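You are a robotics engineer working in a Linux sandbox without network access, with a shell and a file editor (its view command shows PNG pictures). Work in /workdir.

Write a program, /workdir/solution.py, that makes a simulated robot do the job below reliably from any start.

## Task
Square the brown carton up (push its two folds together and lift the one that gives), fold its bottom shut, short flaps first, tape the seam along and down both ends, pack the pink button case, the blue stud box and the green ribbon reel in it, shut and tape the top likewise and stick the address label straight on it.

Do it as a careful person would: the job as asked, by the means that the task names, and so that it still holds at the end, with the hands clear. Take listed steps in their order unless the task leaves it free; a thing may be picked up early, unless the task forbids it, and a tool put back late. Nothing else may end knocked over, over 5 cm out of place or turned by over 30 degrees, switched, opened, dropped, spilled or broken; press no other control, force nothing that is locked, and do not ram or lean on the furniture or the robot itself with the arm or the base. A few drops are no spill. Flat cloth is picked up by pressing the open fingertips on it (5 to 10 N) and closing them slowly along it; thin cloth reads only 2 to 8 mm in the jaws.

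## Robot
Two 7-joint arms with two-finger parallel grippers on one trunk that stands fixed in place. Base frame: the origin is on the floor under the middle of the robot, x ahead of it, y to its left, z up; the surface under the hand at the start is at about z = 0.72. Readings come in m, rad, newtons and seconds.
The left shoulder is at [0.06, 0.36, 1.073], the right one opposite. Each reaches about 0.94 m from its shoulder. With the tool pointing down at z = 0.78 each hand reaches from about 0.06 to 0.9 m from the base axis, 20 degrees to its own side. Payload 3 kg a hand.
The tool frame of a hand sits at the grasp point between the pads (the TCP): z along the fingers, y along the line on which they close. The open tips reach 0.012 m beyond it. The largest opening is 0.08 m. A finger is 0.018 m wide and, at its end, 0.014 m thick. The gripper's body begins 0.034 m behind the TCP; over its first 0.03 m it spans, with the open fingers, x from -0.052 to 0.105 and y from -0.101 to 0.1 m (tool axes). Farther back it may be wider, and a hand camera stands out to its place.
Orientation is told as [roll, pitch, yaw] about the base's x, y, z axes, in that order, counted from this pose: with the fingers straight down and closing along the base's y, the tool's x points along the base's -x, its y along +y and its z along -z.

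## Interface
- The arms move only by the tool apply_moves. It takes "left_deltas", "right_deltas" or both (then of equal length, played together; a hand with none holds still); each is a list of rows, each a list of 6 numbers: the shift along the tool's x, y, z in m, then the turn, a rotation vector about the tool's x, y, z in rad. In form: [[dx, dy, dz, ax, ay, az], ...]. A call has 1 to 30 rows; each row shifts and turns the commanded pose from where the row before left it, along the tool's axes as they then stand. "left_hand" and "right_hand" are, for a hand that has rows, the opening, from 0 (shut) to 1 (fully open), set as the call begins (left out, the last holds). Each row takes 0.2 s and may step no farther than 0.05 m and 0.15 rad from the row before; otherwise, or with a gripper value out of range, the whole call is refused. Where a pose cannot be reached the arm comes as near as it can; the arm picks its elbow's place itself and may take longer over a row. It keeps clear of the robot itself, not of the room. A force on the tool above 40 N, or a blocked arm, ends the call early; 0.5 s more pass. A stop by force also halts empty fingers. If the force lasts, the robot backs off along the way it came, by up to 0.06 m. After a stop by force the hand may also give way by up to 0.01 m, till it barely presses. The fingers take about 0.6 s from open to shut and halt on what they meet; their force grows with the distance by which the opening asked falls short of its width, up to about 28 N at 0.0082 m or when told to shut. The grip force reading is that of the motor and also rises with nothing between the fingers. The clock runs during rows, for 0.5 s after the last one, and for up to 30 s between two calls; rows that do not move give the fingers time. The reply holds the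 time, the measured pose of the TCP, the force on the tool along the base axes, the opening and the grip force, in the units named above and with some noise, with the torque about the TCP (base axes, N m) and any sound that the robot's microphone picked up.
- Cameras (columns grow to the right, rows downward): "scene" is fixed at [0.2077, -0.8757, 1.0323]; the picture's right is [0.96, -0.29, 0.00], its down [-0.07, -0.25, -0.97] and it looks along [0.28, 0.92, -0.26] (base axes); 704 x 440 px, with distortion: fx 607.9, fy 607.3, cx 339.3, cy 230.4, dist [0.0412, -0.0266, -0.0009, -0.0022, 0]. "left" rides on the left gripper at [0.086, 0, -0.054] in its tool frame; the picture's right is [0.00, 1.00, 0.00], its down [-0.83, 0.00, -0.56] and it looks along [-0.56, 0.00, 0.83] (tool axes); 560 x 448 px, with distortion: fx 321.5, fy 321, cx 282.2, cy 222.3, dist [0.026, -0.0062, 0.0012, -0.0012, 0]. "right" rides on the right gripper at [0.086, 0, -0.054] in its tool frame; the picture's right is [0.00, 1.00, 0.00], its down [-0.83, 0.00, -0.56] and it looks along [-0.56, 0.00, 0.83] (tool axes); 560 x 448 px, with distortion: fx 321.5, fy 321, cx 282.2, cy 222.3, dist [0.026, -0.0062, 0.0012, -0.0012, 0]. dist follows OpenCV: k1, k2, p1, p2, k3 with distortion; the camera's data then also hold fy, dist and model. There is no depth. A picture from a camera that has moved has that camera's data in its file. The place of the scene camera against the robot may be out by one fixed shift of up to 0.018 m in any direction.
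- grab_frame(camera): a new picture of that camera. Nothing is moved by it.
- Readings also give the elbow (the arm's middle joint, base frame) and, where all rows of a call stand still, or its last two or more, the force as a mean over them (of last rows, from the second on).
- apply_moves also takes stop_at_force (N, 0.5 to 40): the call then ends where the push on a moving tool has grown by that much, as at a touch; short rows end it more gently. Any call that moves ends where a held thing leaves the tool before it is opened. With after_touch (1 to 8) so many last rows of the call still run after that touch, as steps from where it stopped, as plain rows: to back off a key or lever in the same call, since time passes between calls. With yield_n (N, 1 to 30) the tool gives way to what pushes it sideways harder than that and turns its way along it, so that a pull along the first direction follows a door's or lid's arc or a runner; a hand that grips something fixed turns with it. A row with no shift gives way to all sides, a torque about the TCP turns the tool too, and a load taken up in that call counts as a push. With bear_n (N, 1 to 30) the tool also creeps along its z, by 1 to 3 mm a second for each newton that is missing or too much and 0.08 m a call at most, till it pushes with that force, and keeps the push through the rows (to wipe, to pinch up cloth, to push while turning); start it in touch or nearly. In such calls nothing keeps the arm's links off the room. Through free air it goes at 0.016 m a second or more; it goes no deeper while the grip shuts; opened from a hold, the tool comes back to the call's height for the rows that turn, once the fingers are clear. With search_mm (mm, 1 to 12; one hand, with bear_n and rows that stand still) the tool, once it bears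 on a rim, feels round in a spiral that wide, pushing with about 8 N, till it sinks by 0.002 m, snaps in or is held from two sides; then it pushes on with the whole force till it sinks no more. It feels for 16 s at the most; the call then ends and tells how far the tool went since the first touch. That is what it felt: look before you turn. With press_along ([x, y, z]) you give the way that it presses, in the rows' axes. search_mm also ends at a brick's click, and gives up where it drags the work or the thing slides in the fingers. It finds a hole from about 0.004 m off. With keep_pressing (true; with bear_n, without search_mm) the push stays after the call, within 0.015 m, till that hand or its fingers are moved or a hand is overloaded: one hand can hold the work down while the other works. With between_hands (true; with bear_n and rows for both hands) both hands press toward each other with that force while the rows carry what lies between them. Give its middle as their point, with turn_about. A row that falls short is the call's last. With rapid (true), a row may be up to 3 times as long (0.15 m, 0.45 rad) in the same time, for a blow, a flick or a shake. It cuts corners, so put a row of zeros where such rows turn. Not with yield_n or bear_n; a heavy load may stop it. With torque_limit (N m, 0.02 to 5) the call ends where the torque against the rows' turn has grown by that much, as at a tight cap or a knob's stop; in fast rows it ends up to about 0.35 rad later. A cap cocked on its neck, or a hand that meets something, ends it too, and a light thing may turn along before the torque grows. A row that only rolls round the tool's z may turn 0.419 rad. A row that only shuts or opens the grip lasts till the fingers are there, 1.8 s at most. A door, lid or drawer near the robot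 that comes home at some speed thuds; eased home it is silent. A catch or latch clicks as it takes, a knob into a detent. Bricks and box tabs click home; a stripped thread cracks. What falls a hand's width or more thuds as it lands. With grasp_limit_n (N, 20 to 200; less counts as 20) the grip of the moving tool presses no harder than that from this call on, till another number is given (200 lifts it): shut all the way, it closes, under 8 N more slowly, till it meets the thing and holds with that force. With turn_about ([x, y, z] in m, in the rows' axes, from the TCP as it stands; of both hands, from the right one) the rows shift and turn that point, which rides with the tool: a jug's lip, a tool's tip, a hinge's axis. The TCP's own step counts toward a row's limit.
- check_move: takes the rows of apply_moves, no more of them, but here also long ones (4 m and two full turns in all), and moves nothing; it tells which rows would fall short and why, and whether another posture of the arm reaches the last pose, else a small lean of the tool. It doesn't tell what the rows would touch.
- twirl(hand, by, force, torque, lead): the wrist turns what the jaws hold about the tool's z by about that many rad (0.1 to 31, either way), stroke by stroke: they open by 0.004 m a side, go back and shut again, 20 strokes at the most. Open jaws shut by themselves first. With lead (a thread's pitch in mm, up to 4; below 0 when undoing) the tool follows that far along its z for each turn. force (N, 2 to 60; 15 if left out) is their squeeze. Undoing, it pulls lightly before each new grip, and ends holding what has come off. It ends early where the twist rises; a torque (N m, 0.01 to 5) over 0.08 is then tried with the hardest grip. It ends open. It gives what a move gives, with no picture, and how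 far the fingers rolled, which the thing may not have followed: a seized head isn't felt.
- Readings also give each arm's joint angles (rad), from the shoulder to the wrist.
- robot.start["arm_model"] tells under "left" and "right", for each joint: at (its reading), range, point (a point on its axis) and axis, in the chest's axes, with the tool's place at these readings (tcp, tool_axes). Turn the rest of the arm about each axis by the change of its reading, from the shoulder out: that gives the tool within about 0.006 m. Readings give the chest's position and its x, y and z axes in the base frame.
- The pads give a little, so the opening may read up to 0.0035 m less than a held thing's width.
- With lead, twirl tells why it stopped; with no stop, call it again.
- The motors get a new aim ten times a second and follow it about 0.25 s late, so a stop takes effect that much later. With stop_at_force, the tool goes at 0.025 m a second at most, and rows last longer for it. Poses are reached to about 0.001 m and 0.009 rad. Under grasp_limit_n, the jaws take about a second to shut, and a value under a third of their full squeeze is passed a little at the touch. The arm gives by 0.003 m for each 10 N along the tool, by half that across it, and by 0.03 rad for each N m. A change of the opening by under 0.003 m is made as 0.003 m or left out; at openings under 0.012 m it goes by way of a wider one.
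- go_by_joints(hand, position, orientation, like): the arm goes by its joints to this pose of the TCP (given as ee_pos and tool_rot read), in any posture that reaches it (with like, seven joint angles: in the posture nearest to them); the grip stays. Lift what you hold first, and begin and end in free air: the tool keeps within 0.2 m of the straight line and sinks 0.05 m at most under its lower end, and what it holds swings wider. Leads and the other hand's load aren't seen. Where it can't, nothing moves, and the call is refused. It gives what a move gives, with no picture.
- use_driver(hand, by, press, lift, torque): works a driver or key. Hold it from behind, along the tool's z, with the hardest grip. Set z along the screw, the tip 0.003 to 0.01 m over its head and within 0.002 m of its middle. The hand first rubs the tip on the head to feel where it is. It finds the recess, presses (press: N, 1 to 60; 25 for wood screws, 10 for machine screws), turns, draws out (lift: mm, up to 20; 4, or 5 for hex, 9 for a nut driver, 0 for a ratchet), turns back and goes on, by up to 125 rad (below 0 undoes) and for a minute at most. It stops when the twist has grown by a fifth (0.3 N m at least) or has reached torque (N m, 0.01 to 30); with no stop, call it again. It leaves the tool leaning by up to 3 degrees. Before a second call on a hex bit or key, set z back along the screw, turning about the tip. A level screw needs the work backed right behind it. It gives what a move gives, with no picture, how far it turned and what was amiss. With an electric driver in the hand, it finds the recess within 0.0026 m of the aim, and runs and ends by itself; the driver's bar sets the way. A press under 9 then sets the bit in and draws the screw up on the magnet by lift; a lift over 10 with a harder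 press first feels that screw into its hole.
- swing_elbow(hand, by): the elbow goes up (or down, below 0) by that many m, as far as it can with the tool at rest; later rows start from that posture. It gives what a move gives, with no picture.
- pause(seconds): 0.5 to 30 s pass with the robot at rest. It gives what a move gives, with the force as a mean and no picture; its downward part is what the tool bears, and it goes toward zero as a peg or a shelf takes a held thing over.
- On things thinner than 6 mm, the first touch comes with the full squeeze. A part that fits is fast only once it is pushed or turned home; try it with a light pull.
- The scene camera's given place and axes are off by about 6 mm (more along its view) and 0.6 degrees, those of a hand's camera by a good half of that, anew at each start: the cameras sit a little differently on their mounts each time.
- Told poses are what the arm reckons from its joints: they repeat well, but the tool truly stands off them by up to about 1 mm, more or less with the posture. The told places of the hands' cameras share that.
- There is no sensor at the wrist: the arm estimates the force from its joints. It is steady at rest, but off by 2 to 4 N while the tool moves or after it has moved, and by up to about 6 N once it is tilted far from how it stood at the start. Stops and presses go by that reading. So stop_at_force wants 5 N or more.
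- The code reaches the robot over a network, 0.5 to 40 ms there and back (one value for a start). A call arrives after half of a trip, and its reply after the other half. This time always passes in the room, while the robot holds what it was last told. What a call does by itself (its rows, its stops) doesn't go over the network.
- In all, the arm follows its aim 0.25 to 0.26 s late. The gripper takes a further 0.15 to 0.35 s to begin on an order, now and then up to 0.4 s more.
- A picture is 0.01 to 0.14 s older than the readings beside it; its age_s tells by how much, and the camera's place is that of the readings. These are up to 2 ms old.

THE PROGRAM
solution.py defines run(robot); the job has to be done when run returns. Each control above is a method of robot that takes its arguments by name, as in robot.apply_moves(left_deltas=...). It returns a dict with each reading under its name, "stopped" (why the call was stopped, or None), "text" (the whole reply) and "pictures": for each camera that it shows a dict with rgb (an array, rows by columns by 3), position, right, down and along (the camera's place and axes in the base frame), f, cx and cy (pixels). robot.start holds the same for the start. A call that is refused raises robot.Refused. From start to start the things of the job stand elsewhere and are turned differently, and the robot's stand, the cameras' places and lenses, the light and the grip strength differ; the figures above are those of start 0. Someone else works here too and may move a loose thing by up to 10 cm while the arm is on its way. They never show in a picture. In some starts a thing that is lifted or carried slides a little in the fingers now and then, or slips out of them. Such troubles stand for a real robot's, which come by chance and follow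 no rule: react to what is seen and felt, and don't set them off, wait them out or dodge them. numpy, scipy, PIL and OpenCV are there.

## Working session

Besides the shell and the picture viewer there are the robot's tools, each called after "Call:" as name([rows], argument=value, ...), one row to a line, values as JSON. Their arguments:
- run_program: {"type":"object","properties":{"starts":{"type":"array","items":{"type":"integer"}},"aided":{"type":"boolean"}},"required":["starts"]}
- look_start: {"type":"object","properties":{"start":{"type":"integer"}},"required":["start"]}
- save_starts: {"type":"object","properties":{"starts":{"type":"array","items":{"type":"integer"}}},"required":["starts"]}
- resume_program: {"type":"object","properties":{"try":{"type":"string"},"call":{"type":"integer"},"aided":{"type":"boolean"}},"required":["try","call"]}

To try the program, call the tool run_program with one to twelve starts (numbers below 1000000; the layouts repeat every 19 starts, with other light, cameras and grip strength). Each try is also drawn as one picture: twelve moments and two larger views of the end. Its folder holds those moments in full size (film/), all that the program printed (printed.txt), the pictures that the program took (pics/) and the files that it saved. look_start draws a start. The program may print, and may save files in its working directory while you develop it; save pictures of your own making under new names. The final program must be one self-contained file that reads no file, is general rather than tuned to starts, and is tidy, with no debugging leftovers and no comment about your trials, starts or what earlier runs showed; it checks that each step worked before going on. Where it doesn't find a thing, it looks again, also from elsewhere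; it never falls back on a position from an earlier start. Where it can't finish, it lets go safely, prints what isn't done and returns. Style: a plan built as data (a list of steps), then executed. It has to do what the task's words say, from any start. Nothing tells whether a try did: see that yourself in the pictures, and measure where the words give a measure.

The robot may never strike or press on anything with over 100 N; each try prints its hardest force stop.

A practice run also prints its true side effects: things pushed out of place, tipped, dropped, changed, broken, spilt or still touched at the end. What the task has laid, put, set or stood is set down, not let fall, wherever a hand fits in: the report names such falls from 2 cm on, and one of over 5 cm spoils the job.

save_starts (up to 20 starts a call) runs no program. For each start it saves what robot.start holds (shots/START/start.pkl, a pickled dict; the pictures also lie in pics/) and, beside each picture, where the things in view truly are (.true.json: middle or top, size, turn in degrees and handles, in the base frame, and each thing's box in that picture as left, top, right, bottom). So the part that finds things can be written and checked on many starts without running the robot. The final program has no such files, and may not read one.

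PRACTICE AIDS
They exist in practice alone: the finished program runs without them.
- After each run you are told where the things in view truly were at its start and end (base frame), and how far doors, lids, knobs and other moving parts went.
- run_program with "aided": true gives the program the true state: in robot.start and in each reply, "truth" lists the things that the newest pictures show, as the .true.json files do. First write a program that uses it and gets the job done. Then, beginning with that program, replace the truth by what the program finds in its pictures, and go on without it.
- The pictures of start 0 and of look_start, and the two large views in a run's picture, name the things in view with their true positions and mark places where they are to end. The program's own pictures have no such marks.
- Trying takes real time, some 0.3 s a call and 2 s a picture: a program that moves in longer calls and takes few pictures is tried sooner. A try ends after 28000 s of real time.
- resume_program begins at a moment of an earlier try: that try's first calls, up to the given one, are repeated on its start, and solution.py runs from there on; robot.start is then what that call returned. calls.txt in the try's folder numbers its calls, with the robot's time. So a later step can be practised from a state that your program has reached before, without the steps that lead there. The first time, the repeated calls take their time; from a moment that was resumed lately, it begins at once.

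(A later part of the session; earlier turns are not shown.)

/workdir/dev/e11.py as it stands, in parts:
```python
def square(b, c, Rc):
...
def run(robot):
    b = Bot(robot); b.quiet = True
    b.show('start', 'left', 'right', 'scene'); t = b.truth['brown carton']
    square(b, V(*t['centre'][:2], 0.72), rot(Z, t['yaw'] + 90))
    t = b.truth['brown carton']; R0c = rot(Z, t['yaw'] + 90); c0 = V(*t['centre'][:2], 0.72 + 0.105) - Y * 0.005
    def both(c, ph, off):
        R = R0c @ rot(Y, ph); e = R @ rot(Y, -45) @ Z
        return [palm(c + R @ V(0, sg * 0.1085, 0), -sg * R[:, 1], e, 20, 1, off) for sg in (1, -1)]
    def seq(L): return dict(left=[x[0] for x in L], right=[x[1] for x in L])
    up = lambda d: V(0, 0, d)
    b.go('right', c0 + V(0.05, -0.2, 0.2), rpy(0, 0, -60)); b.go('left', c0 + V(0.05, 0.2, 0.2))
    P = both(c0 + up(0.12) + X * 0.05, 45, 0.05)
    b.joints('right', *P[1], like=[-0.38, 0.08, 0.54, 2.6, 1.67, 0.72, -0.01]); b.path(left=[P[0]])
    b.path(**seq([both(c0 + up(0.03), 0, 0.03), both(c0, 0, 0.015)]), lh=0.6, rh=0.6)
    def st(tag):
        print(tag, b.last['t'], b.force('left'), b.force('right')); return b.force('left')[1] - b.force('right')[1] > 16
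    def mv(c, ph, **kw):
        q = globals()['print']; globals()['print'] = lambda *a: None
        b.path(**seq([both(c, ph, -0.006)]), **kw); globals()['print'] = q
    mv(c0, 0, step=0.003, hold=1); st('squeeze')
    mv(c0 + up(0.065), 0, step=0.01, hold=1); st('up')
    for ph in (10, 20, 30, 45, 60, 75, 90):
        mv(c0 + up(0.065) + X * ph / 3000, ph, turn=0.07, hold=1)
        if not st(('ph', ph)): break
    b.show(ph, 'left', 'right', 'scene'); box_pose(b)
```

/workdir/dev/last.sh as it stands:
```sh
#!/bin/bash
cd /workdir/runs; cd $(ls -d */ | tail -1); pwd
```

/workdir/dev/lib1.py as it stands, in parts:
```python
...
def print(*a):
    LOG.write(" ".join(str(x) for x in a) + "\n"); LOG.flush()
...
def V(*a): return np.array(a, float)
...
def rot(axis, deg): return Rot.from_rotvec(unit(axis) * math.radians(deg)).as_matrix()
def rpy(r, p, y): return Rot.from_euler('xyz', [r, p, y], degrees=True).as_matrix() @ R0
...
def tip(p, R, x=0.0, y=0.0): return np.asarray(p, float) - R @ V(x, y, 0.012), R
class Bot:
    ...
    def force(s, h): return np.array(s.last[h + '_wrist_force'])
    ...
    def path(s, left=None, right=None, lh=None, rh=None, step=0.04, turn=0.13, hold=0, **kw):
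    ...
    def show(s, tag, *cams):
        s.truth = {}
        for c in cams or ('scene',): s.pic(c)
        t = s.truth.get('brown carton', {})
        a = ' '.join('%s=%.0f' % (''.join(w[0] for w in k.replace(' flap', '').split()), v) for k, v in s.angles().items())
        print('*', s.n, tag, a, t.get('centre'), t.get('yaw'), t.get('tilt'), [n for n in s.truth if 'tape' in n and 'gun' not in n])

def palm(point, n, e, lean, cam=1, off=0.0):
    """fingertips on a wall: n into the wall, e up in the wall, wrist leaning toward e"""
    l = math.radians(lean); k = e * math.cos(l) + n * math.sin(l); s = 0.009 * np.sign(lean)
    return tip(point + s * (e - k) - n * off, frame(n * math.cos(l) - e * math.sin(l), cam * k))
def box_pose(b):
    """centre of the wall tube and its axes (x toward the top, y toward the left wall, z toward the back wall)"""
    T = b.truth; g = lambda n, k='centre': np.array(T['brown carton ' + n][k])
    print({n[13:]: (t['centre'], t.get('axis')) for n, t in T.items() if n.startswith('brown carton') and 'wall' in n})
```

```bash
cd /workdir/dev; cat > e9.py <<'E'
def run(robot):
    b = Bot(robot, (24, 63))
    c0 = V(0.364, -0.1035, 0.72 + 0.11); R0c = rot(Z, 2.2)
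    def both(c, ph, off):
        R = R0c @ rot(Y, ph); e = R @ rot(Y, -80) @ Z
        return [palm(c + R @ V(0, sg * 0.1085, 0), -sg * R[:, 1], e, 5, 1, off) for sg in (1, -1)]
    def seq(L): return dict(left=[x[0] for x in L], right=[x[1] for x in L])
    up = lambda d: V(0, 0, d)
    b.quiet = True
    def st(tag):
        print(tag, b.last['t'], b.force('left'), b.force('right')); return b.force('left')[1] - b.force('right')[1] > 16
    def mv(c, ph, **kw):
        q = globals()['print']; globals()['print'] = lambda *a: None
        b.path(**seq([both(c, ph, -0.006)]), **kw); globals()['print'] = q
    b.path(**seq([both(c0, 0, 0.015)]), lh=0.45, rh=0.45)
    mv(c0, 0, step=0.003, hold=1); st('squeeze')
    mv(c0 + up(0.065), 0, step=0.01, hold=1); st('up')
    for ph in (10, 20, 30, 40, 45, 50, 55, 60, 75, 90):
        mv(c0 + up(0.065) + X * ph / 1000, ph, turn=0.07, hold=1)
        if not st(('ph', ph)): break
    b.show(ph, 'left', 'right', 'scene'); box_pose(b)
E
cat lib1.py e9.py > ../solution.py
```

```text
(no output)
```

Call:
resume_program(try="024_start8", call=63, aided=true)

```text
start 8: the program ran to its end; ended at 94 s after 16 calls; force stops 1, the hardest at 40 N; side effects: carton right is still touched; carton left is still touched; picture: runs/032_start8/film.png
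truly, at the start (base frame, m): brown carton middle [0.363, -0.041, 0.722], turned -88.0 degrees; pink button case middle [0.306, 0.15, 0.735], turned 86.0 degrees; brown carton inside top [0.321, -0.042, 0.793], turned -88.0 degrees; blue stud box middle [0.434, 0.137, 0.736], turned -11.0 degrees; green ribbon reel middle [0.577, -0.101, 0.734], turned -7.0 degrees; address label middle [0.553, 0.198, 0.795], turned -106.0 degrees; label feeder middle [0.578, 0.191, 0.757], turned -106.0 degrees; brown carton back top flap middle [0.452, -0.177, 0.731], turned to 0.0 degrees (shut 90.0, open 0.0); leaflet middle [0.743, -0.11, 0.853], turned -90.0 degrees; brown carton back wall middle [0.368, -0.181, 0.731], turned to 178.0 degrees (shut 90.0, open 0.0); brown carton front top flap middle [0.447, -0.038, 0.722], turned to 0.0 degrees (shut 90.0, open 0.0); brown carton left top flap middle [0.441, -0.003, 0.728], turned to 0.0 degrees (shut 90.0, open 0.0); red tape gun middle [0.467, -0.401, 0.749], turned 3.0 degrees; brown carton left wall middle [0.362, -0.006, 0.728], turned to 2.0 degrees (shut 90.0, open 0.0); brown carton back bottom flap middle [0.285, -0.184, 0.731], turned to 0.0 degrees (shut 90.0, open 0.0); brown carton front bottom flap middle [0.279, -0.044, 0.722], turned to 0.0 degrees (shut 90.0, open 0.0)
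truly, at the end (base frame, m): brown carton middle [0.337, -0.102, 0.823], turned -86.0 degrees; pink button case middle [0.348, 0.168, 0.735], turned 92.0 degrees; blue stud box middle [0.436, 0.146, 0.736], turned -21.0 degrees; green ribbon reel middle [0.577, -0.101, 0.734], turned -7.0 degrees; address label middle [0.553, 0.198, 0.795], turned -106.0 degrees; brown carton right wall middle [0.403, -0.209, 0.864], turned to 85.8 degrees (shut 90.0, open 0.0); brown carton left wall middle [0.389, 0.004, 0.864], turned to 85.8 degrees (shut 90.0, open 0.0); brown carton left top flap middle [0.435, 0.007, 0.799], turned to -0.0 degrees (shut 90.0, open 0.0); brown carton right top flap middle [0.449, -0.206, 0.799], turned to -0.0 degrees (shut 90.0, open 0.0); brown carton right bottom flap middle [0.357, -0.212, 0.929], turned to -0.0 degrees (shut 90.0, open 0.0); brown carton left bottom flap middle [0.343, 0.001, 0.929], turned to -0.0 degrees (shut 90.0, open 0.0); brown carton back wall middle [0.455, -0.104, 0.905], turned to 94.2 degrees (shut 90.0, open 0.0); brown carton back top flap middle [0.503, -0.1, 0.837], turned to 0.0 degrees (shut 90.0, open 0.0); brown carton back bottom flap middle [0.407, -0.107, 0.974], turned to 0.0 degrees (shut 90.0, open 0.0); brown carton front top flap middle [0.386, -0.098, 0.755], turned to 1.3 degrees (shut 90.0, open 0.0); brown carton front bottom flap middle [0.289, -0.105, 0.891], turned to 0.1 degrees (shut 90.0, open 0.0)
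truly, parts that move: brown carton back top flap turns from 90 (shut) to 0 (open) degrees: 0 at the start, 0 to 0 on the way, 0 at the end; brown carton back wall turns from 90 (shut) to 0 (open) degrees: 178 at the start, 93.5 to 178 on the way, 94.2 at the end; brown carton front top flap turns from 90 (shut) to 0 (open) degrees: 0 at the start, 0 to 4 on the way, 1.3 at the end; brown carton left top flap turns from 90 (shut) to 0 (open) degrees: 0 at the start, 0 to 0 on the way, -0 at the end; brown carton left wall turns from 90 (shut) to 0 (open) degrees: 2 at the start, 2 to 86.5 on the way, 85.8 at the end; brown carton back bottom flap turns from 90 (shut) to 0 (open) degrees: 0 at the start, 0 to 0 on the way, 0 at the end; brown carton front bottom flap turns from 90 (shut) to 0 (open) degrees: 0 at the start, 0 to 0.1 on the way, 0.1 at the end; brown carton right wall turns from 90 (shut) to 0 (open) degrees: 86.3 at the start, 85.6 to 86.5 on the way, 85.8 at the end
```

```bash
cd /workdir; cat $(bash dev/last.sh)/log.txt
```

```text
  [64] l p=0.356 0.033 0.837 e=-1.2 0.1 6.9 4.7d F=-5.9 -3.8 34.8 g=0.0359
squeeze 79.4 [ 5.  -2.9 -1. ] [4.  3.9 1.5]
up 81.5 [1.8 8.  0.1] [  3.3 -10.9   2.3]
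('ph', 10) 82.8 [1.6 8.9 0. ] [  2.5 -11.1   3.3]
('ph', 20) 84.1 [ 1.5 10.3 -0.5] [  3.3 -10.7   3.4]
('ph', 30) 85.4 [1.9 8.3 0.6] [  2.9 -10.1   2.6]
('ph', 40) 86.7 [1.4 9.3 2.2] [  1.9 -10.2   3.6]
('ph', 45) 87.8 [ 3.9 10.1 -0.5] [  2.2 -11.9   2.9]
('ph', 50) 89.0 [1.9 7.7 0.3] [  2.4 -10.9   1.9]
('ph', 55) 90.1 [1.4 9.8 1.6] [  3.6 -10.3   2.6]
('ph', 60) 91.2 [2.1 8.5 1.4] [  2.5 -10.6   2.7]
('ph', 75) 92.7 [3.1 9.5 0.8] [ 3.7 -9.9  1.5]
('ph', 90) 94.2 [3.2 9.1 0.9] [ 4.  -9.1  2.6]
* 79 90 bb=0 bt=0 bw=94 fb=0 ft=1 lb=-0 lt=-0 lw=86 rb=-0 rt=-0 rw=86 [0.337, -0.102, 0.823] -86.0 55 []
{'right wall': ([0.403, -0.209, 0.864], [-0.57, -0.04, 0.82]), 'left wall': ([0.389, 0.004, 0.864], [-0.57, -0.04, 0.82]), 'back wall': ([0.455, -0.104, 0.905], [-0.57, -0.04, 0.82])}
```

```bash
cd /workdir/dev; python3 - <<'E'
s=open('e11.py').read()
s=s.replace("""    square(b, V(*t['centre'][:2], 0.72), rot(Z, t['yaw'] + 90))
""","""    c = V(*t['centre'][:2], 0.72); Rc = rot(Z, t['yaw'] + 90); g = V(*b.truth['red tape gun']['centre'][:2], 0.72)
    c2 = V(0.37, g[1] + 0.345, 0.72)
    def hands(c, Rc, z): return dict(left=[tip(c + Rc @ V(0, 0.05, z - 0.003), Rc @ rpy(0, 0, -90))], right=[tip(c + Rc @ V(0, -0.2, z), Rc @ rpy(0, 0, -90))])
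    b.path(**hands(c, Rc, 0.15), lh=0.6, rh=0.6); b.path(**hands(c, Rc, 0.03)); b.path(**hands(c, Rc, 0.009), step=0.005)
    b.path(**hands(c2, np.eye(3), 0.009), step=0.01, turn=0.04); b.path(**hands(c2, np.eye(3), 0.12)); b.show('dragged', 'left', 'right'); print(c2); t = b.truth['brown carton']
    square(b, V(*t['centre'][:2], 0.72), rot(Z, t['yaw'] + 90))
""")
open('e12.py','w').write(s)
E
cat lib1.py e12.py > ../solution.py
```

```text
(no output)
```

Call:
run_program(starts=[14,16,3], aided=true)

```text
start 14: the program ran to its end; ended at 60 s after 38 calls; force stops 1, the hardest at 40 N; side effects: none; picture: runs/033_start14/film.png
truly, at the start (base frame, m): brown carton middle [0.427, -0.12, 0.722], turned -90.0 degrees; pink button case middle [0.354, 0.155, 0.735], turned -18.0 degrees; brown carton inside top [0.385, -0.12, 0.793], turned -90.0 degrees; blue stud box middle [0.476, 0.058, 0.736], turned 97.0 degrees; green ribbon reel middle [0.59, -0.143, 0.734], turned -70.0 degrees; address label middle [0.557, 0.095, 0.795], turned -90.0 degrees; brown carton back top flap middle [0.511, -0.26, 0.731], turned to 0.0 degrees (shut 90.0, open 0.0); brown carton back wall middle [0.427, -0.26, 0.731], turned to 178.0 degrees (shut 90.0, open 0.0); label feeder middle [0.583, 0.095, 0.757], turned -90.0 degrees; brown carton back bottom flap middle [0.343, -0.26, 0.731], turned to 0.0 degrees (shut 90.0, open 0.0); red tape gun middle [0.461, -0.476, 0.749], turned 10.0 degrees; brown carton front top flap middle [0.511, -0.12, 0.722], turned to 0.0 degrees (shut 90.0, open 0.0); leaflet middle [0.743, -0.21, 0.853], turned -90.0 degrees; brown carton left top flap middle [0.507, -0.085, 0.728], turned to 0.0 degrees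 (shut 90.0, open 0.0); brown carton left wall middle [0.427, -0.085, 0.728], turned to 2.0 degrees (shut 90.0, open 0.0); brown carton front bottom flap middle [0.343, -0.12, 0.722], turned to 0.0 degrees (shut 90.0, open 0.0)
truly, at the end (base frame, m): brown carton middle [0.373, -0.136, 0.722], turned -90.0 degrees; pink button case middle [0.354, 0.155, 0.735], turned -18.0 degrees; brown carton inside top [0.33, -0.136, 0.793], turned -90.0 degrees; blue stud box middle [0.476, 0.058, 0.736], turned 97.0 degrees; green ribbon reel middle [0.59, -0.143, 0.734], turned -70.0 degrees; address label middle [0.557, 0.095, 0.795], turned -90.0 degrees; brown carton back wall middle [0.372, -0.276, 0.731], turned to 178.0 degrees (shut 90.0, open 0.0); brown carton left wall middle [0.373, -0.101, 0.728], turned to 2.0 degrees (shut 90.0, open 0.0); brown carton back top flap middle [0.456, -0.276, 0.731], turned to 0.0 degrees (shut 90.0, open 0.0); brown carton back bottom flap middle [0.288, -0.276, 0.731], turned to 0.0 degrees (shut 90.0, open 0.0); brown carton left top flap middle [0.453, -0.101, 0.728], turned to 0.0 degrees (shut 90.0, open 0.0); brown carton left bottom flap middle [0.293, -0.101, 0.728], turned to 0.0 degrees (shut 90.0, open 0.0); brown carton front top flap middle [0.456, -0.136, 0.722], turned to 0.1 degrees (shut 90.0, open 0.0); brown carton front bottom flap middle [0.289, -0.136, 0.722], turned to 0.1 degrees (shut 90.0, open 0.0); label feeder middle [0.583, 0.095, 0.757], turned -90.0 degrees; red tape gun middle [0.463, -0.48, 0.749], turned 10.0 degrees
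truly, parts that move: brown carton back top flap turns from 90 (shut) to 0 (open) degrees: 0 at the start, 0 to 0 on the way, 0 at the end; brown carton back wall turns from 90 (shut) to 0 (open) degrees: 178 at the start, 178 to 178 on the way, 178 at the end; brown carton back bottom flap turns from 90 (shut) to 0 (open) degrees: 0 at the start, 0 to 0 on the way, 0 at the end; brown carton front top flap turns from 90 (shut) to 0 (open) degrees: 0 at the start, 0 to 0.1 on the way, 0.1 at the end; brown carton left top flap turns from 90 (shut) to 0 (open) degrees: 0 at the start, 0 to 0 on the way, 0 at the end; brown carton left wall turns from 90 (shut) to 0 (open) degrees: 2 at the start, 2 to 2 on the way, 2 at the end; brown carton front bottom flap turns from 90 (shut) to 0 (open) degrees: 0 at the start, 0 to 0.1 on the way, 0.1 at the end; brown carton left bottom flap turns from 90 (shut) to 0 (open) degrees: 0 at the start, 0 to 0 on the way, 0 at the end

start 16: the program ran to its end; ended at 59 s after 39 calls; force stops 0; side effects: carton right is still touched; carton left is still touched; carton right bottom is still touched; picture: runs/033_start16/film.png
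truly, at the start (base frame, m): brown carton middle [0.397, -0.105, 0.722], turned -84.0 degrees; pink button case middle [0.308, 0.106, 0.735], turned -179.0 degrees; brown carton inside top [0.356, -0.11, 0.793], turned -84.0 degrees; blue stud box middle [0.413, 0.121, 0.736], turned 164.0 degrees; green ribbon reel middle [0.577, 0.012, 0.734], turned -59.0 degrees; address label middle [0.585, 0.147, 0.795], turned -80.0 degrees; leaflet middle [0.743, -0.16, 0.853], turned -90.0 degrees; label feeder middle [0.611, 0.152, 0.757], turned -80.0 degrees; brown carton back top flap middle [0.496, -0.235, 0.731], turned to 0.0 degrees (shut 90.0, open 0.0); red tape gun middle [0.463, -0.451, 0.749], turned 2.0 degrees; brown carton back wall middle [0.413, -0.244, 0.731], turned to 178.0 degrees (shut 90.0, open 0.0); brown carton front top flap middle [0.481, -0.096, 0.722], turned to 0.0 degrees (shut 90.0, open 0.0); brown carton left top flap middle [0.473, -0.062, 0.728], turned to 0.0 degrees (shut 90.0, open 0.0); red thread cone middle [0.582, -0.568, 0.774], turned -90.0 degrees; brown carton back bottom flap middle [0.33, -0.254, 0.731], turned to 0.0 degrees (shut 90.0, open 0.0); brown carton left wall middle [0.394, -0.07, 0.728], turned to 2.0 degrees (shut 90.0, open 0.0)
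truly, at the end (base frame, m): brown carton middle [0.357, -0.044, 0.763], turned -77.0 degrees; pink button case middle [0.308, 0.106, 0.735], turned -179.0 degrees; blue stud box middle [0.413, 0.126, 0.736], turned 164.0 degrees; green ribbon reel middle [0.577, 0.012, 0.734], turned -59.0 degrees; address label middle [0.585, 0.147, 0.795], turned -80.0 degrees; brown carton right wall middle [0.398, -0.16, 0.851], turned to 64.3 degrees (shut 90.0, open 0.0); brown carton right bottom flap middle [0.321, -0.175, 0.867], turned to 0.0 degrees (shut 90.0, open 0.0); brown carton left wall middle [0.35, 0.044, 0.812], turned to 64.3 degrees (shut 90.0, open 0.0); brown carton left top flap middle [0.427, 0.059, 0.796], turned to 0.0 degrees (shut 90.0, open 0.0); brown carton back wall middle [0.391, -0.072, 0.9], turned to 115.7 degrees (shut 90.0, open 0.0); brown carton left bottom flap middle [0.273, 0.029, 0.828], turned to 0.0 degrees (shut 90.0, open 0.0); brown carton right top flap middle [0.474, -0.145, 0.835], turned to -0.0 degrees (shut 90.0, open 0.0); brown carton back bottom flap middle [0.31, -0.088, 0.916], turned to 0.1 degrees (shut 90.0, open 0.0); brown carton back top flap middle [0.471, -0.057, 0.883], turned to 0.1 degrees (shut 90.0, open 0.0); brown carton front top flap middle [0.437, -0.028, 0.747], turned to 1.0 degrees (shut 90.0, open 0.0); brown carton front bottom flap middle [0.276, -0.059, 0.78], turned to 0.0 degrees (shut 90.0, open 0.0)
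truly, parts that move: brown carton back top flap turns from 90 (shut) to 0 (open) degrees: 0 at the start, 0 to 0.1 on the way, 0.1 at the end; brown carton back wall turns from 90 (shut) to 0 (open) degrees: 178 at the start, 45 to 178 on the way, 115.7 at the end; brown carton front top flap turns from 90 (shut) to 0 (open) degrees: 0 at the start, 0 to 1 on the way, 1 at the end; brown carton left top flap turns from 90 (shut) to 0 (open) degrees: 0 at the start, 0 to 0 on the way, 0 at the end; brown carton back bottom flap turns from 90 (shut) to 0 (open) degrees: 0 at the start, 0 to 0.1 on the way, 0.1 at the end; brown carton left wall turns from 90 (shut) to 0 (open) degrees: 2 at the start, 2 to 135 on the way, 64.3 at the end; brown carton left bottom flap turns from 90 (shut) to 0 (open) degrees: 0 at the start, 0 to 0 on the way, 0 at the end; brown carton front bottom flap turns from 90 (shut) to 0 (open) degrees: 0 at the start, 0 to 0.1 on the way, 0 at the end

start 3: the program ran to its end; ended at 63 s after 39 calls; force stops 1, the hardest at 40 N; side effects: carton right is still touched; carton left is still touched; picture: runs/033_start3/film.png
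truly, at the start (base frame, m): brown carton middle [0.4, -0.169, 0.722], turned -107.0 degrees; pink button case middle [0.341, 0.03, 0.735], turned -7.0 degrees; brown carton inside top [0.36, -0.157, 0.793], turned -107.0 degrees; blue stud box middle [0.443, 0.041, 0.736], turned -101.0 degrees; green ribbon reel middle [0.598, -0.111, 0.734], turned -60.0 degrees; address label middle [0.62, 0.042, 0.795], turned -71.0 degrees; red tape gun middle [0.456, -0.52, 0.749], turned 8.0 degrees; label feeder middle [0.644, 0.05, 0.757], turned -71.0 degrees; brown carton back top flap middle [0.439, -0.328, 0.731], turned to 0.0 degrees (shut 90.0, open 0.0); leaflet middle [0.743, -0.26, 0.853], turned -90.0 degrees; brown carton left wall middle [0.41, -0.136, 0.728], turned to 2.0 degrees (shut 90.0, open 0.0); brown carton left top flap middle [0.487, -0.159, 0.728], turned to 0.0 degrees (shut 90.0, open 0.0); brown carton back wall middle [0.359, -0.303, 0.731], turned to 178.0 degrees (shut 90.0, open 0.0); brown carton front top flap middle [0.48, -0.194, 0.722], turned to 0.0 degrees (shut 90.0, open 0.0); brown carton left bottom flap middle [0.334, -0.112, 0.728], turned to 0.0 degrees (shut 90.0, open 0.0); red thread cone middle [0.582, -0.668, 0.774], turned -90.0 degrees
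truly, at the end (base frame, m): brown carton middle [0.358, -0.115, 0.755], turned -84.0 degrees; pink button case middle [0.341, 0.033, 0.735], turned -7.0 degrees; blue stud box middle [0.443, 0.045, 0.736], turned -100.0 degrees; green ribbon reel middle [0.598, -0.111, 0.734], turned -60.0 degrees; address label middle [0.62, 0.042, 0.795], turned -71.0 degrees; brown carton right wall middle [0.381, -0.232, 0.84], turned to 70.7 degrees (shut 90.0, open 0.0); brown carton right bottom flap middle [0.302, -0.238, 0.853], turned to 0.0 degrees (shut 90.0, open 0.0); brown carton left wall middle [0.36, -0.021, 0.809], turned to 70.7 degrees (shut 90.0, open 0.0); brown carton right top flap middle [0.459, -0.225, 0.827], turned to 0.2 degrees (shut 90.0, open 0.0); brown carton back wall middle [0.382, -0.138, 0.894], turned to 109.4 degrees (shut 90.0, open 0.0); brown carton left top flap middle [0.438, -0.016, 0.796], turned to 0.9 degrees (shut 90.0, open 0.0); brown carton left bottom flap middle [0.281, -0.027, 0.822], turned to 0.0 degrees (shut 90.0, open 0.0); brown carton back bottom flap middle [0.3, -0.144, 0.908], turned to 0.1 degrees (shut 90.0, open 0.0); brown carton back top flap middle [0.465, -0.132, 0.881], turned to 0.1 degrees (shut 90.0, open 0.0); brown carton front top flap middle [0.441, -0.109, 0.742], turned to 1.3 degrees (shut 90.0, open 0.0); brown carton front bottom flap middle [0.275, -0.121, 0.768], turned to 0.1 degrees (shut 90.0, open 0.0)
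truly, parts that move: brown carton back top flap turns from 90 (shut) to 0 (open) degrees: 0 at the start, 0 to 0.1 on the way, 0.1 at the end; brown carton left wall turns from 90 (shut) to 0 (open) degrees: 2 at the start, 2 to 135 on the way, 70.7 at the end; brown carton left top flap turns from 90 (shut) to 0 (open) degrees: 0 at the start, 0 to 0.9 on the way, 0.9 at the end; brown carton back wall turns from 90 (shut) to 0 (open) degrees: 178 at the start, 45 to 178 on the way, 109.4 at the end; brown carton front top flap turns from 90 (shut) to 0 (open) degrees: 0 at the start, 0 to 1.3 on the way, 1.3 at the end; brown carton left bottom flap turns from 90 (shut) to 0 (open) degrees: 0 at the start, 0 to 0 on the way, 0 at the end; brown carton back bottom flap turns from 90 (shut) to 0 (open) degrees: 0 at the start, 0 to 0.1 on the way, 0.1 at the end; brown carton front bottom flap turns from 90 (shut) to 0 (open) degrees: 0 at the start, 0 to 0.1 on the way, 0.1 at the end
```

```bash
cd /workdir; for r in $(ls -d runs/* | tail -3); do echo $r; grep -v '^{' $r/log.txt | grep -v '^  \[' | cut -c1-150; done
```

```text
runs/033_start14
* 3 start bb=0 bt=0 bw=178 fb=0 ft=0 lt=0 lw=2 [0.427, -0.12, 0.722] -90.0 0 []
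* 10 dragged bb=0 bt=0 bw=178 fb=0 ft=0 lb=0 lt=0 lw=2 [0.372, -0.13, 0.722] -90.0 0 []
[ 0.37  -0.131  0.72 ]
  STOP 13 stopped in row 3 (left hand): the force on the tool passed its limit at 40 N (the readings
[ 0.3 -2.3  1.1] [1.2 1.4 4. ]
* 15 30 bb=0 bt=0 bw=178 fb=0 ft=0 lb=0 lt=0 lw=2 [0.373, -0.136, 0.722] -90.0 0 []
* 17 40 bb=0 bt=0 bw=178 fb=0 ft=0 lb=0 lt=0 lw=2 [0.373, -0.136, 0.722] -90.0 0 []
* 20 90 bb=0 bt=0 bw=178 fb=0 ft=0 lb=0 lt=0 lw=2 [0.373, -0.136, 0.722] -90.0 0 []
* 24 135 bb=0 bt=0 bw=178 fb=0 ft=0 lb=0 lt=0 lw=2 [0.373, -0.136, 0.722] -90.0 0 []
* 27 back bb=0 bt=0 bw=178 fb=0 ft=0 lb=0 lt=0 lw=2 [0.373, -0.136, 0.722] -90.0 0 []
squeeze 56.4 [-4.6 -0.2  3.7] [ 0.2  2.1 -0.7]
up 58.5 [-2.1 -0.3  1.5] [ 1.   1.4 -0.4]
('ph', 10) 59.8 [-2.2  0.8  3.5] [ 0.3  0.5 -1.5]
* 38 10 bb=0 bt=0 bw=178 fb=0 ft=0 lb=0 lt=0 lw=2 [0.373, -0.136, 0.722] -90.0 0 []
runs/033_start16
* 3 start bb=0 bt=0 bw=178 ft=0 lt=0 lw=2 [0.397, -0.105, 0.722] -84.0 0 []
* 10 dragged bb=0 bt=0 bw=178 fb=0 ft=0 lb=0 lt=0 lw=2 [0.372, -0.107, 0.722] -89.0 0 []
[ 0.37  -0.106  0.72 ]
[-0.3 12.4  5.6] [ -0.2 -14.8   3. ]
* 15 30 bb=0 bt=0 bw=157 fb=0 ft=0 lb=0 lt=0 lw=23 [0.371, -0.105, 0.726] -89.0 2 []
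* 17 40 bb=0 bt=0 bw=139 fb=0 ft=0 lb=0 lt=0 lw=41 [0.372, -0.106, 0.726] -89.0 2 []
* 20 90 bb=0 bt=0 bw=73 fb=0 ft=0 lb=0 lt=0 lw=107 rb=0 rt=-0 rw=107 [0.373, -0.145, 0.728] -89.0 2 []
  TEXT ['heard: thud']
* 24 135 bb=0 bt=0 bw=45 fb=0 ft=0 lb=0 lt=0 lw=135 rb=0 rt=-0 rw=135 [0.371, -0.111, 0.722] -89.0 0 []
* 27 back bb=0 bt=0 bw=100 fb=0 ft=0 lb=0 lt=0 lw=80 rb=0 rt=-0 rw=80 [0.371, -0.07, 0.722] -89.0 0 []
squeeze 54.5 [ 0.3 19.6  7.3] [  2.  -19.3   5.7]
up 56.6 [ 2.  18.8  2.2] [  0.6 -20.6   4.8]
('ph', 10) 57.9 [ 1.9 18.1  2.8] [  0.6 -20.7   2.1]
('ph', 20) 59.3 [2.1 2.1 3.6] [ 1.5 -5.1  2.5]
* 39 20 bb=0 bt=0 bw=116 fb=0 ft=1 lb=0 lt=0 lw=64 rb=0 rt=-0 rw=64 [0.357, -0.044, 0.763] -77.0 16 []
runs/033_start3
* 3 start bt=0 bw=178 ft=0 lb=0 lt=0 lw=2 [0.4, -0.169, 0.722] -107.0 0 []
* 10 dragged bb=0 bt=0 bw=178 fb=0 ft=0 lb=0 lt=0 lw=2 [0.371, -0.175, 0.722] -91.0 0 []
[ 0.37  -0.175  0.72 ]
  STOP 12 stopped in row 5 (right hand): the force on the tool passed its limit at 40 N (the reading
[-1.5 12.1  4.3] [ -0.2 -12.3   2.9]
* 15 30 bb=0 bt=0 bw=158 fb=0 ft=0 lb=0 lt=0 lw=22 [0.371, -0.172, 0.727] -91.0 3 []
* 17 40 bb=0 bt=0 bw=139 fb=0 ft=0 lb=0 lt=0 lw=41 [0.372, -0.175, 0.726] -91.0 2 []
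* 20 90 bb=0 bt=0 bw=73 fb=0 ft=0 lb=0 lt=0 lw=107 rb=0 rt=0 rw=107 [0.371, -0.213, 0.728] -91.0 2 []
* 24 135 bb=0 bt=0 bw=45 fb=0 ft=0 lb=0 lt=0 lw=135 rb=0 rt=0 rw=135 [0.37, -0.178, 0.722] -90.0 0 []
* 27 back bb=0 bt=0 bw=100 fb=0 ft=0 lb=0 lt=0 lw=80 rb=0 rt=0 rw=80 [0.37, -0.134, 0.722] -91.0 0 []
squeeze 58.0 [ 0.4 18.4  3.5] [  3.  -16.4   5.8]
up 60.1 [ 1.6 16.2 -3.8] [  2.2 -16.9   0.7]
('ph', 10) 61.5 [-0.1 17.2 -2.8] [  1.8 -17.1   1.1]
('ph', 20) 62.8 [-0.8  6.  -2.4] [ 3.2 -6.8  0.6]
* 39 20 bb=0 bt=0 bw=109 fb=0 ft=1 lb=0 lt=1 lw=71 rb=0 rt=0 rw=71 [0.358, -0.115, 0.755] -84.0 13 []
```

```bash
cd /workdir/dev; cat > e9.py <<'E'
def run(robot):
    b = Bot(robot, (24, 83))
    c0 = V(0.364, -0.1035, 0.72 + 0.105); R0c = rot(Z, 2.2)
    def both(c, ph, off):
        R = R0c @ rot(Y, ph); e = R @ rot(Y, -45) @ Z
        return [palm(c + R @ V(0, sg * 0.1085, 0), -sg * R[:, 1], e, 20, 1, off) for sg in (1, -1)]
    def seq(L): return dict(left=[x[0] for x in L], right=[x[1] for x in L])
    up = lambda d: V(0, 0, d)
    b.quiet = True
    def st(tag):
        print(tag, b.last['t'], b.force('left'), b.force('right'), b.last['left_finger_gap'], b.last['right_finger_gap'], b.last['left_gripper_force'], b.last['right_gripper_force'], b.last['left_joint angles'], b.last['right_joint angles']); return b.force('left')[1] - b.force('right')[1] > 14
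    def mv(c, ph, **kw):
        q = globals()['print']; globals()['print'] = lambda *a: None
        b.path(**seq([both(c, ph, -0.007)]), **kw); globals()['print'] = q
    mv(c0 + up(0.07), 11, turn=0.05, hold=1); st(11)
    for k in range(1, 20):
        mv(c0 + up(0.07), 11 + k * 0.3)
        if not st(11 + k * 0.3): break
    print(b.last['text'])
E
cat lib1.py e9.py > ../solution.py
```

```text
(no output)
```

Call:
resume_program(try="024_start8", call=83)

```text
start 8: the program ran to its end; ended at 92 s after 9 calls; force stops 1, the hardest at 40 N; side effects: none; picture: runs/034_start8/film.png
truly, at the start (base frame, m): brown carton middle [0.363, -0.041, 0.722], turned -88.0 degrees; pink button case middle [0.306, 0.15, 0.735], turned 86.0 degrees; brown carton inside top [0.321, -0.042, 0.793], turned -88.0 degrees; blue stud box middle [0.434, 0.137, 0.736], turned -11.0 degrees; green ribbon reel middle [0.577, -0.101, 0.734], turned -7.0 degrees; address label middle [0.553, 0.198, 0.795], turned -106.0 degrees; label feeder middle [0.578, 0.191, 0.757], turned -106.0 degrees; brown carton back top flap middle [0.452, -0.177, 0.731], turned to 0.0 degrees (shut 90.0, open 0.0); leaflet middle [0.743, -0.11, 0.853], turned -90.0 degrees; brown carton back wall middle [0.368, -0.181, 0.731], turned to 178.0 degrees (shut 90.0, open 0.0); brown carton front top flap middle [0.447, -0.038, 0.722], turned to 0.0 degrees (shut 90.0, open 0.0); brown carton left top flap middle [0.441, -0.003, 0.728], turned to 0.0 degrees (shut 90.0, open 0.0); red tape gun middle [0.467, -0.401, 0.749], turned 3.0 degrees; brown carton left wall middle [0.362, -0.006, 0.728], turned to 2.0 degrees (shut 90.0, open 0.0); brown carton back bottom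 flap middle [0.285, -0.184, 0.731], turned to 0.0 degrees (shut 90.0, open 0.0); brown carton front bottom flap middle [0.279, -0.044, 0.722], turned to 0.0 degrees (shut 90.0, open 0.0)
truly, at the end (base frame, m): brown carton middle [0.35, -0.069, 0.722], turned -76.0 degrees; pink button case middle [0.301, 0.167, 0.735], turned 93.0 degrees; blue stud box middle [0.436, 0.146, 0.736], turned -21.0 degrees; green ribbon reel middle [0.577, -0.101, 0.734], turned -7.0 degrees; address label middle [0.553, 0.198, 0.795], turned -106.0 degrees; brown carton left wall middle [0.328, 0.018, 0.792], turned to 75.5 degrees (shut 90.0, open 0.0); brown carton right wall middle [0.38, -0.19, 0.791], turned to 75.5 degrees (shut 90.0, open 0.0); brown carton left top flap middle [0.406, 0.037, 0.792], turned to -0.0 degrees (shut 90.0, open 0.0); brown carton right bottom flap middle [0.303, -0.209, 0.791], turned to -0.0 degrees (shut 90.0, open 0.0); brown carton back wall middle [0.359, -0.103, 0.861], turned to 104.5 degrees (shut 90.0, open 0.0); brown carton back top flap middle [0.44, -0.083, 0.861], turned to 0.0 degrees (shut 90.0, open 0.0); brown carton back bottom flap middle [0.277, -0.123, 0.861], turned to 0.0 degrees (shut 90.0, open 0.0); brown carton left bottom flap middle [0.251, -0.002, 0.792], turned to -0.0 degrees (shut 90.0, open 0.0); brown carton right top flap middle [0.458, -0.17, 0.791], turned to -0.0 degrees (shut 90.0, open 0.0); brown carton front top flap middle [0.431, -0.049, 0.722], turned to 1.2 degrees (shut 90.0, open 0.0); brown carton front bottom flap middle [0.269, -0.09, 0.722], turned to 0.2 degrees (shut 90.0, open 0.0)
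truly, parts that move: brown carton back top flap turns from 90 (shut) to 0 (open) degrees: 0 at the start, 0 to 0 on the way, 0 at the end; brown carton back wall turns from 90 (shut) to 0 (open) degrees: 178 at the start, 90.8 to 178 on the way, 104.5 at the end; brown carton front top flap turns from 90 (shut) to 0 (open) degrees: 0 at the start, 0 to 1.2 on the way, 1.2 at the end; brown carton left top flap turns from 90 (shut) to 0 (open) degrees: 0 at the start, 0 to 0 on the way, -0 at the end; brown carton left wall turns from 90 (shut) to 0 (open) degrees: 2 at the start, 2 to 89.2 on the way, 75.5 at the end; brown carton back bottom flap turns from 90 (shut) to 0 (open) degrees: 0 at the start, 0 to 0 on the way, 0 at the end; brown carton front bottom flap turns from 90 (shut) to 0 (open) degrees: 0 at the start, 0 to 0.2 on the way, 0.2 at the end; brown carton right wall turns from 90 (shut) to 0 (open) degrees: 89.2 at the start, 75.5 to 89.2 on the way, 75.5 at the end
```

```bash
cd /workdir; cat $(bash dev/last.sh)/log.txt | head -24 | cut -c1-200
```

```text
11 86.0 [ 1.  13.8  2.3] [  4.  -15.6   2.9] 0.048 0.048 0.1 0.1 [0.574, 0.07, 0.066, 2.773, 2.372, 1.049, -0.419] [-0.604, -0.01, 0.475, 2.892, 1.534, 1.283, -0.354]
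11.3 86.7 [ 1.9 14.9  1.1] [  2.4 -17.1   3.3] 0.048 0.048 0.1 0.6 [0.572, 0.072, 0.065, 2.772, 2.36, 1.049, -0.405] [-0.604, -0.007, 0.473, 2.892, 1.529, 1.288, -0.346]
11.6 87.5 [ 1.9 14.9  1.1] [  2.1 -17.1   3.2] 0.048 0.048 0.1 1.0 [0.572, 0.072, 0.065, 2.77, 2.36, 1.049, -0.405] [-0.604, -0.007, 0.473, 2.892, 1.529, 1.288, -0.347]
11.9 88.2 [ 2.4 15.5  1.1] [  2.2 -17.5   2.2] 0.048 0.048 0.1 0.0 [0.572, 0.068, 0.066, 2.772, 2.361, 1.044, -0.393] [-0.602, -0.012, 0.475, 2.892, 1.532, 1.279, -0.335]
12.2 88.9 [ 1.9 15.2  0.7] [  2.4 -18.3   1.7] 0.048 0.048 0.0 0.5 [0.572, 0.07, 0.066, 2.772, 2.358, 1.045, -0.391] [-0.602, -0.01, 0.473, 2.89, 1.527, 1.283, -0.332]
12.5 89.6 [ 1.5 14.7  0.2] [  4.3 -17.8   1.6] 0.048 0.048 0.1 0.0 [0.572, 0.068, 0.068, 2.772, 2.36, 1.042, -0.384] [-0.602, -0.01, 0.473, 2.89, 1.525, 1.283, -0.326]
12.8 90.3 [ 2.  14.1 -0.4] [  3.9 -16.5   2.7] 0.048 0.048 0.0 1.2 [0.572, 0.068, 0.068, 2.77, 2.356, 1.038, -0.375] [-0.6, -0.014, 0.475, 2.892, 1.527, 1.281, -0.314]
13.1 91.0 [ 2.2 13.9 -0.2] [  4.2 -16.6   3.4] 0.048 0.048 0.0 0.7 [0.569, 0.072, 0.065, 2.768, 2.344, 1.049, -0.37] [-0.6, -0.014, 0.475, 2.892, 1.525, 1.281, -0.311]
13.4 92.1 [ 2.6 -2.2 -0.5] [ 2.6 -0.3  3.1] 0.048 0.048 0.0 0.0 [0.571, 0.07, 0.068, 2.768, 2.346, 1.038, -0.363] [-0.6, -0.007, 0.473, 2.887, 1.518, 1.286, -0.304]
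t: 92.1
left_ee_pos: [0.3573, 0.019, 0.8973]
left_tool_rot: [-1.054, 0.918, 0.651]
left_wrist_force: [2.6, -2.2, -0.5]
left_wrist_torque: [0.23, 0.11, -0.15]
left_finger_gap: 0.048
left_gripper_force: 0.0
left_joint angles: [0.571, 0.07, 0.068, 2.768, 2.346, 1.038, -0.363]
left_elbow: [0.144, 0.299, 1.383]
right_ee_pos: [0.3677, -0.2252, 0.8991]
right_tool_rot: [1.066, 0.932, -0.571]
right_wrist_force: [2.6, -0.3, 3.1]
right_wrist_torque: [-0.38, -0.16, 0.0]
right_finger_gap: 0.048
right_gripper_force: 0.0
```

```bash
cd /workdir/dev; cat > e9.py <<'E'
def run(robot):
    b = Bot(robot, (24, 63))
    c0 = V(0.364, -0.1035, 0.72 + 0.095); R0c = rot(Z, 2.2)
    def both(c, ph, off):
        R = R0c @ rot(Y, ph); e = R @ rot(Y, -45) @ Z
        return [palm(c + R @ V(0, sg * 0.1085, 0), -sg * R[:, 1], e, 40, 1, off) for sg in (1, -1)]
    def seq(L): return dict(left=[x[0] for x in L], right=[x[1] for x in L])
    up = lambda d: V(0, 0, d)
    b.quiet = True
    def st(tag):
        print(tag, b.last['t'], b.force('left'), b.force('right')); return b.force('left')[1] - b.force('right')[1] > 14
    def mv(c, ph, **kw):
        q = globals()['print']; globals()['print'] = lambda *a: None
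        b.path(**seq([both(c, ph, -0.006)]), **kw); globals()['print'] = q
    b.path(**seq([both(c0, 0, 0.015)]), lh=0.6, rh=0.6)
    mv(c0, 0, step=0.003, hold=1); st('squeeze'); b.show(0, 'left', 'right', 'scene')
    mv(c0 + up(0.065), 0, step=0.01, hold=1); st('up')
    for ph in (5, 10, 15, 20, 30, 40, 45, 50, 55, 60, 75, 90):
        mv(c0 + up(0.065) + X * ph / 1000, ph, turn=0.07, hold=1)
        if not st(('ph', ph)): break
    b.show(ph, 'left', 'right', 'scene'); box_pose(b)
E
cat lib1.py e9.py > ../solution.py
```

```text
(no output)
```

Call:
resume_program(try="024_start8", call=63, aided=true)

```text
start 8: the program ran to its end; ended at 84 s after 10 calls; force stops 0; side effects: carton right is still touched; carton back is still touched; carton left is still touched; picture: runs/035_start8/film.png
truly, at the start (base frame, m): brown carton middle [0.363, -0.041, 0.722], turned -88.0 degrees; pink button case middle [0.306, 0.15, 0.735], turned 86.0 degrees; brown carton inside top [0.321, -0.042, 0.793], turned -88.0 degrees; blue stud box middle [0.434, 0.137, 0.736], turned -11.0 degrees; green ribbon reel middle [0.577, -0.101, 0.734], turned -7.0 degrees; address label middle [0.553, 0.198, 0.795], turned -106.0 degrees; label feeder middle [0.578, 0.191, 0.757], turned -106.0 degrees; brown carton back top flap middle [0.452, -0.177, 0.731], turned to 0.0 degrees (shut 90.0, open 0.0); leaflet middle [0.743, -0.11, 0.853], turned -90.0 degrees; brown carton back wall middle [0.368, -0.181, 0.731], turned to 178.0 degrees (shut 90.0, open 0.0); brown carton front top flap middle [0.447, -0.038, 0.722], turned to 0.0 degrees (shut 90.0, open 0.0); brown carton left top flap middle [0.441, -0.003, 0.728], turned to 0.0 degrees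 (shut 90.0, open 0.0); red tape gun middle [0.467, -0.401, 0.749], turned 3.0 degrees; brown carton left wall middle [0.362, -0.006, 0.728], turned to 2.0 degrees (shut 90.0, open 0.0); brown carton back bottom flap middle [0.285, -0.184, 0.731], turned to 0.0 degrees (shut 90.0, open 0.0); brown carton front bottom flap middle [0.279, -0.044, 0.722], turned to 0.0 degrees (shut 90.0, open 0.0)
truly, at the end (base frame, m): brown carton middle [0.361, -0.08, 0.744], turned -84.0 degrees; pink button case middle [0.301, 0.167, 0.735], turned 93.0 degrees; blue stud box middle [0.436, 0.146, 0.736], turned -21.0 degrees; green ribbon reel middle [0.577, -0.101, 0.734], turned -7.0 degrees; address label middle [0.553, 0.198, 0.795], turned -106.0 degrees; brown carton right wall middle [0.376, -0.197, 0.832], turned to 69.9 degrees (shut 90.0, open 0.0); brown carton left wall middle [0.356, 0.013, 0.798], turned to 69.9 degrees (shut 90.0, open 0.0); brown carton right bottom flap middle [0.296, -0.203, 0.836], turned to -0.0 degrees (shut 90.0, open 0.0); brown carton right top flap middle [0.455, -0.189, 0.828], turned to -0.0 degrees (shut 90.0, open 0.0); brown carton left bottom flap middle [0.276, 0.006, 0.802], turned to -0.0 degrees (shut 90.0, open 0.0); brown carton back wall middle [0.371, -0.103, 0.886], turned to 110.1 degrees (shut 90.0, open 0.0); brown carton left top flap middle [0.435, 0.02, 0.794], turned to -0.0 degrees (shut 90.0, open 0.0); brown carton back bottom flap middle [0.287, -0.111, 0.89], turned to 0.0 degrees (shut 90.0, open 0.0); brown carton back top flap middle [0.454, -0.096, 0.881], turned to 0.0 degrees (shut 90.0, open 0.0); brown carton front bottom flap middle [0.278, -0.087, 0.749], turned to 0.1 degrees (shut 90.0, open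 0.0); brown carton front top flap middle [0.445, -0.072, 0.74], turned to 0.4 degrees (shut 90.0, open 0.0)
truly, parts that move: brown carton back top flap turns from 90 (shut) to 0 (open) degrees: 0 at the start, 0 to 0 on the way, 0 at the end; brown carton back wall turns from 90 (shut) to 0 (open) degrees: 178 at the start, 93.7 to 178 on the way, 110.1 at the end; brown carton front top flap turns from 90 (shut) to 0 (open) degrees: 0 at the start, 0 to 0.4 on the way, 0.4 at the end; brown carton left top flap turns from 90 (shut) to 0 (open) degrees: 0 at the start, 0 to 0 on the way, -0 at the end; brown carton left wall turns from 90 (shut) to 0 (open) degrees: 2 at the start, 2 to 86.3 on the way, 69.9 at the end; brown carton back bottom flap turns from 90 (shut) to 0 (open) degrees: 0 at the start, 0 to 0 on the way, 0 at the end; brown carton front bottom flap turns from 90 (shut) to 0 (open) degrees: 0 at the start, 0 to 0.1 on the way, 0.1 at the end; brown carton right wall turns from 90 (shut) to 0 (open) degrees: 86.3 at the start, 69.9 to 86.3 on the way, 69.9 at the end
```

```bash
cd /workdir; cat $(bash dev/last.sh)/log.txt | head -24 | cut -c1-200
```

```text
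squeeze 79.8 [ 3.1 -3.7  0.3] [ 2.4 -2.2  2.9]
* 68 0 bb=0 bt=0 bw=94 fb=0 ft=0 lb=-0 lt=-0 lw=86 rb=-0 rt=-0 rw=86 [0.365, -0.099, 0.722] -88.0 0 []
up 83.0 [ 1.7 -4.5 -2.1] [2.3 0.3 2.4]
('ph', 5) 84.1 [ 1.3  1.  -0.8] [ 0.8 -5.3  2. ]
* 73 5 bb=0 bt=0 bw=110 fb=0 ft=0 lb=-0 lt=-0 lw=70 rb=-0 rt=-0 rw=70 [0.361, -0.08, 0.744] -84.0 10 []
{'right wall': ([0.376, -0.197, 0.832], [-0.99, -0.09, 0.05]), 'left wall': ([0.356, 0.013, 0.798], [-0.99, -0.09, 0.05]), 'back wall': ([0.371, -0.103, 0.886], [-0.99, -0.09, 0.05])}
```

```bash
cd /workdir/dev; sed -i 's/e, 40, 1, off/e, 20, 1, off/; s/lh=0.6, rh=0.6/lh=0, rh=0, hold=5/' e9.py; cat lib1.py e9.py > ../solution.py
```

```text
(no output)
```

Call:
resume_program(try="024_start8", call=63, aided=true)

```text
start 8: the program ran to its end; ended at 86 s after 12 calls; force stops 0; side effects: carton right is still touched; carton back is still touched; picture: runs/036_start8/film.png
truly, at the start (base frame, m): brown carton middle [0.363, -0.041, 0.722], turned -88.0 degrees; pink button case middle [0.306, 0.15, 0.735], turned 86.0 degrees; brown carton inside top [0.321, -0.042, 0.793], turned -88.0 degrees; blue stud box middle [0.434, 0.137, 0.736], turned -11.0 degrees; green ribbon reel middle [0.577, -0.101, 0.734], turned -7.0 degrees; address label middle [0.553, 0.198, 0.795], turned -106.0 degrees; label feeder middle [0.578, 0.191, 0.757], turned -106.0 degrees; brown carton back top flap middle [0.452, -0.177, 0.731], turned to 0.0 degrees (shut 90.0, open 0.0); leaflet middle [0.743, -0.11, 0.853], turned -90.0 degrees; brown carton back wall middle [0.368, -0.181, 0.731], turned to 178.0 degrees (shut 90.0, open 0.0); brown carton front top flap middle [0.447, -0.038, 0.722], turned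 to 0.0 degrees (shut 90.0, open 0.0); brown carton left top flap middle [0.441, -0.003, 0.728], turned to 0.0 degrees (shut 90.0, open 0.0); red tape gun middle [0.467, -0.401, 0.749], turned 3.0 degrees; brown carton left wall middle [0.362, -0.006, 0.728], turned to 2.0 degrees (shut 90.0, open 0.0); brown carton back bottom flap middle [0.285, -0.184, 0.731], turned to 0.0 degrees (shut 90.0, open 0.0); brown carton front bottom flap middle [0.279, -0.044, 0.722], turned to 0.0 degrees (shut 90.0, open 0.0)
truly, at the end (base frame, m): brown carton middle [0.367, -0.09, 0.744], turned -82.0 degrees; pink button case middle [0.301, 0.167, 0.735], turned 93.0 degrees; brown carton inside top [0.321, -0.083, 0.813], turned -82.0 degrees; blue stud box middle [0.436, 0.146, 0.736], turned -21.0 degrees; green ribbon reel middle [0.577, -0.101, 0.734], turned -7.0 degrees; address label middle [0.553, 0.198, 0.795], turned -106.0 degrees; brown carton right wall middle [0.381, -0.199, 0.835], turned to 74.6 degrees (shut 90.0, open 0.0); brown carton left wall middle [0.351, 0.009, 0.796], turned to 74.6 degrees (shut 90.0, open 0.0); brown carton right bottom flap middle [0.302, -0.211, 0.833], turned to -0.0 degrees (shut 90.0, open 0.0); brown carton right top flap middle [0.46, -0.188, 0.837], turned to -0.0 degrees (shut 90.0, open 0.0); brown carton left top flap middle [0.43, 0.02, 0.798], turned to -0.0 degrees (shut 90.0, open 0.0); brown carton back wall middle [0.365, -0.101, 0.887], turned to 105.4 degrees (shut 90.0, open 0.0); brown carton back top flap middle [0.448, -0.088, 0.889], turned to 0.0 degrees (shut 90.0, open 0.0); brown carton left bottom flap middle [0.272, -0.003, 0.794], turned to -0.0 degrees (shut 90.0, open 0.0); brown carton back bottom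 flap middle [0.282, -0.113, 0.885], turned to 0.0 degrees (shut 90.0, open 0.0); brown carton front top flap middle [0.45, -0.078, 0.747], turned to 1.3 degrees (shut 90.0, open 0.0)
truly, parts that move: brown carton back top flap turns from 90 (shut) to 0 (open) degrees: 0 at the start, 0 to 0 on the way, 0 at the end; brown carton back wall turns from 90 (shut) to 0 (open) degrees: 178 at the start, 92 to 178 on the way, 105.4 at the end; brown carton front top flap turns from 90 (shut) to 0 (open) degrees: 0 at the start, 0 to 1.3 on the way, 1.3 at the end; brown carton left top flap turns from 90 (shut) to 0 (open) degrees: 0 at the start, 0 to 0 on the way, -0 at the end; brown carton left wall turns from 90 (shut) to 0 (open) degrees: 2 at the start, 2 to 88 on the way, 74.6 at the end; brown carton back bottom flap turns from 90 (shut) to 0 (open) degrees: 0 at the start, 0 to 0 on the way, 0 at the end; brown carton front bottom flap turns from 90 (shut) to 0 (open) degrees: 0 at the start, 0 to 0.3 on the way, 0.3 at the end; brown carton right wall turns from 90 (shut) to 0 (open) degrees: 86.3 at the start, 74.6 to 88 on the way, 74.6 at the end
```

```bash
cd /workdir; cat $(bash dev/last.sh)/log.txt | head -24 | cut -c1-200
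```

```text
squeeze 80.3 [1.6 9.8 4.5] [  4.  -14.2   4.5]
* 68 0 bb=0 bt=0 bw=93 fb=0 ft=0 lb=-0 lt=-0 lw=87 rb=-0 rt=-0 rw=87 [0.365, -0.098, 0.722] -88.0 0 []
up 82.5 [ 1.2 12.7  0.3] [  4.  -15.4   2. ]
('ph', 5) 83.6 [ 1.6 10.7  0.4] [  2.1 -14.    2.7]
('ph', 10) 84.8 [ 1.1 12.6 -0.2] [  1.3 -15.2   2.8]
('ph', 15) 85.9 [ 2.3 -2.1  1.9] [ 2.9 -0.3  3.3]
* 75 15 bb=0 bt=0 bw=105 fb=0 ft=1 lb=-0 lt=-0 lw=75 rb=-0 rt=-0 rw=75 [0.367, -0.09, 0.744] -82.0 11 []
{'right wall': ([0.381, -0.199, 0.835], [-0.99, -0.15, -0.02]), 'left wall': ([0.351, 0.009, 0.796], [-0.99, -0.15, -0.02]), 'back wall': ([0.365, -0.101, 0.887], [-0.99, -0.15, -0.02])}
```

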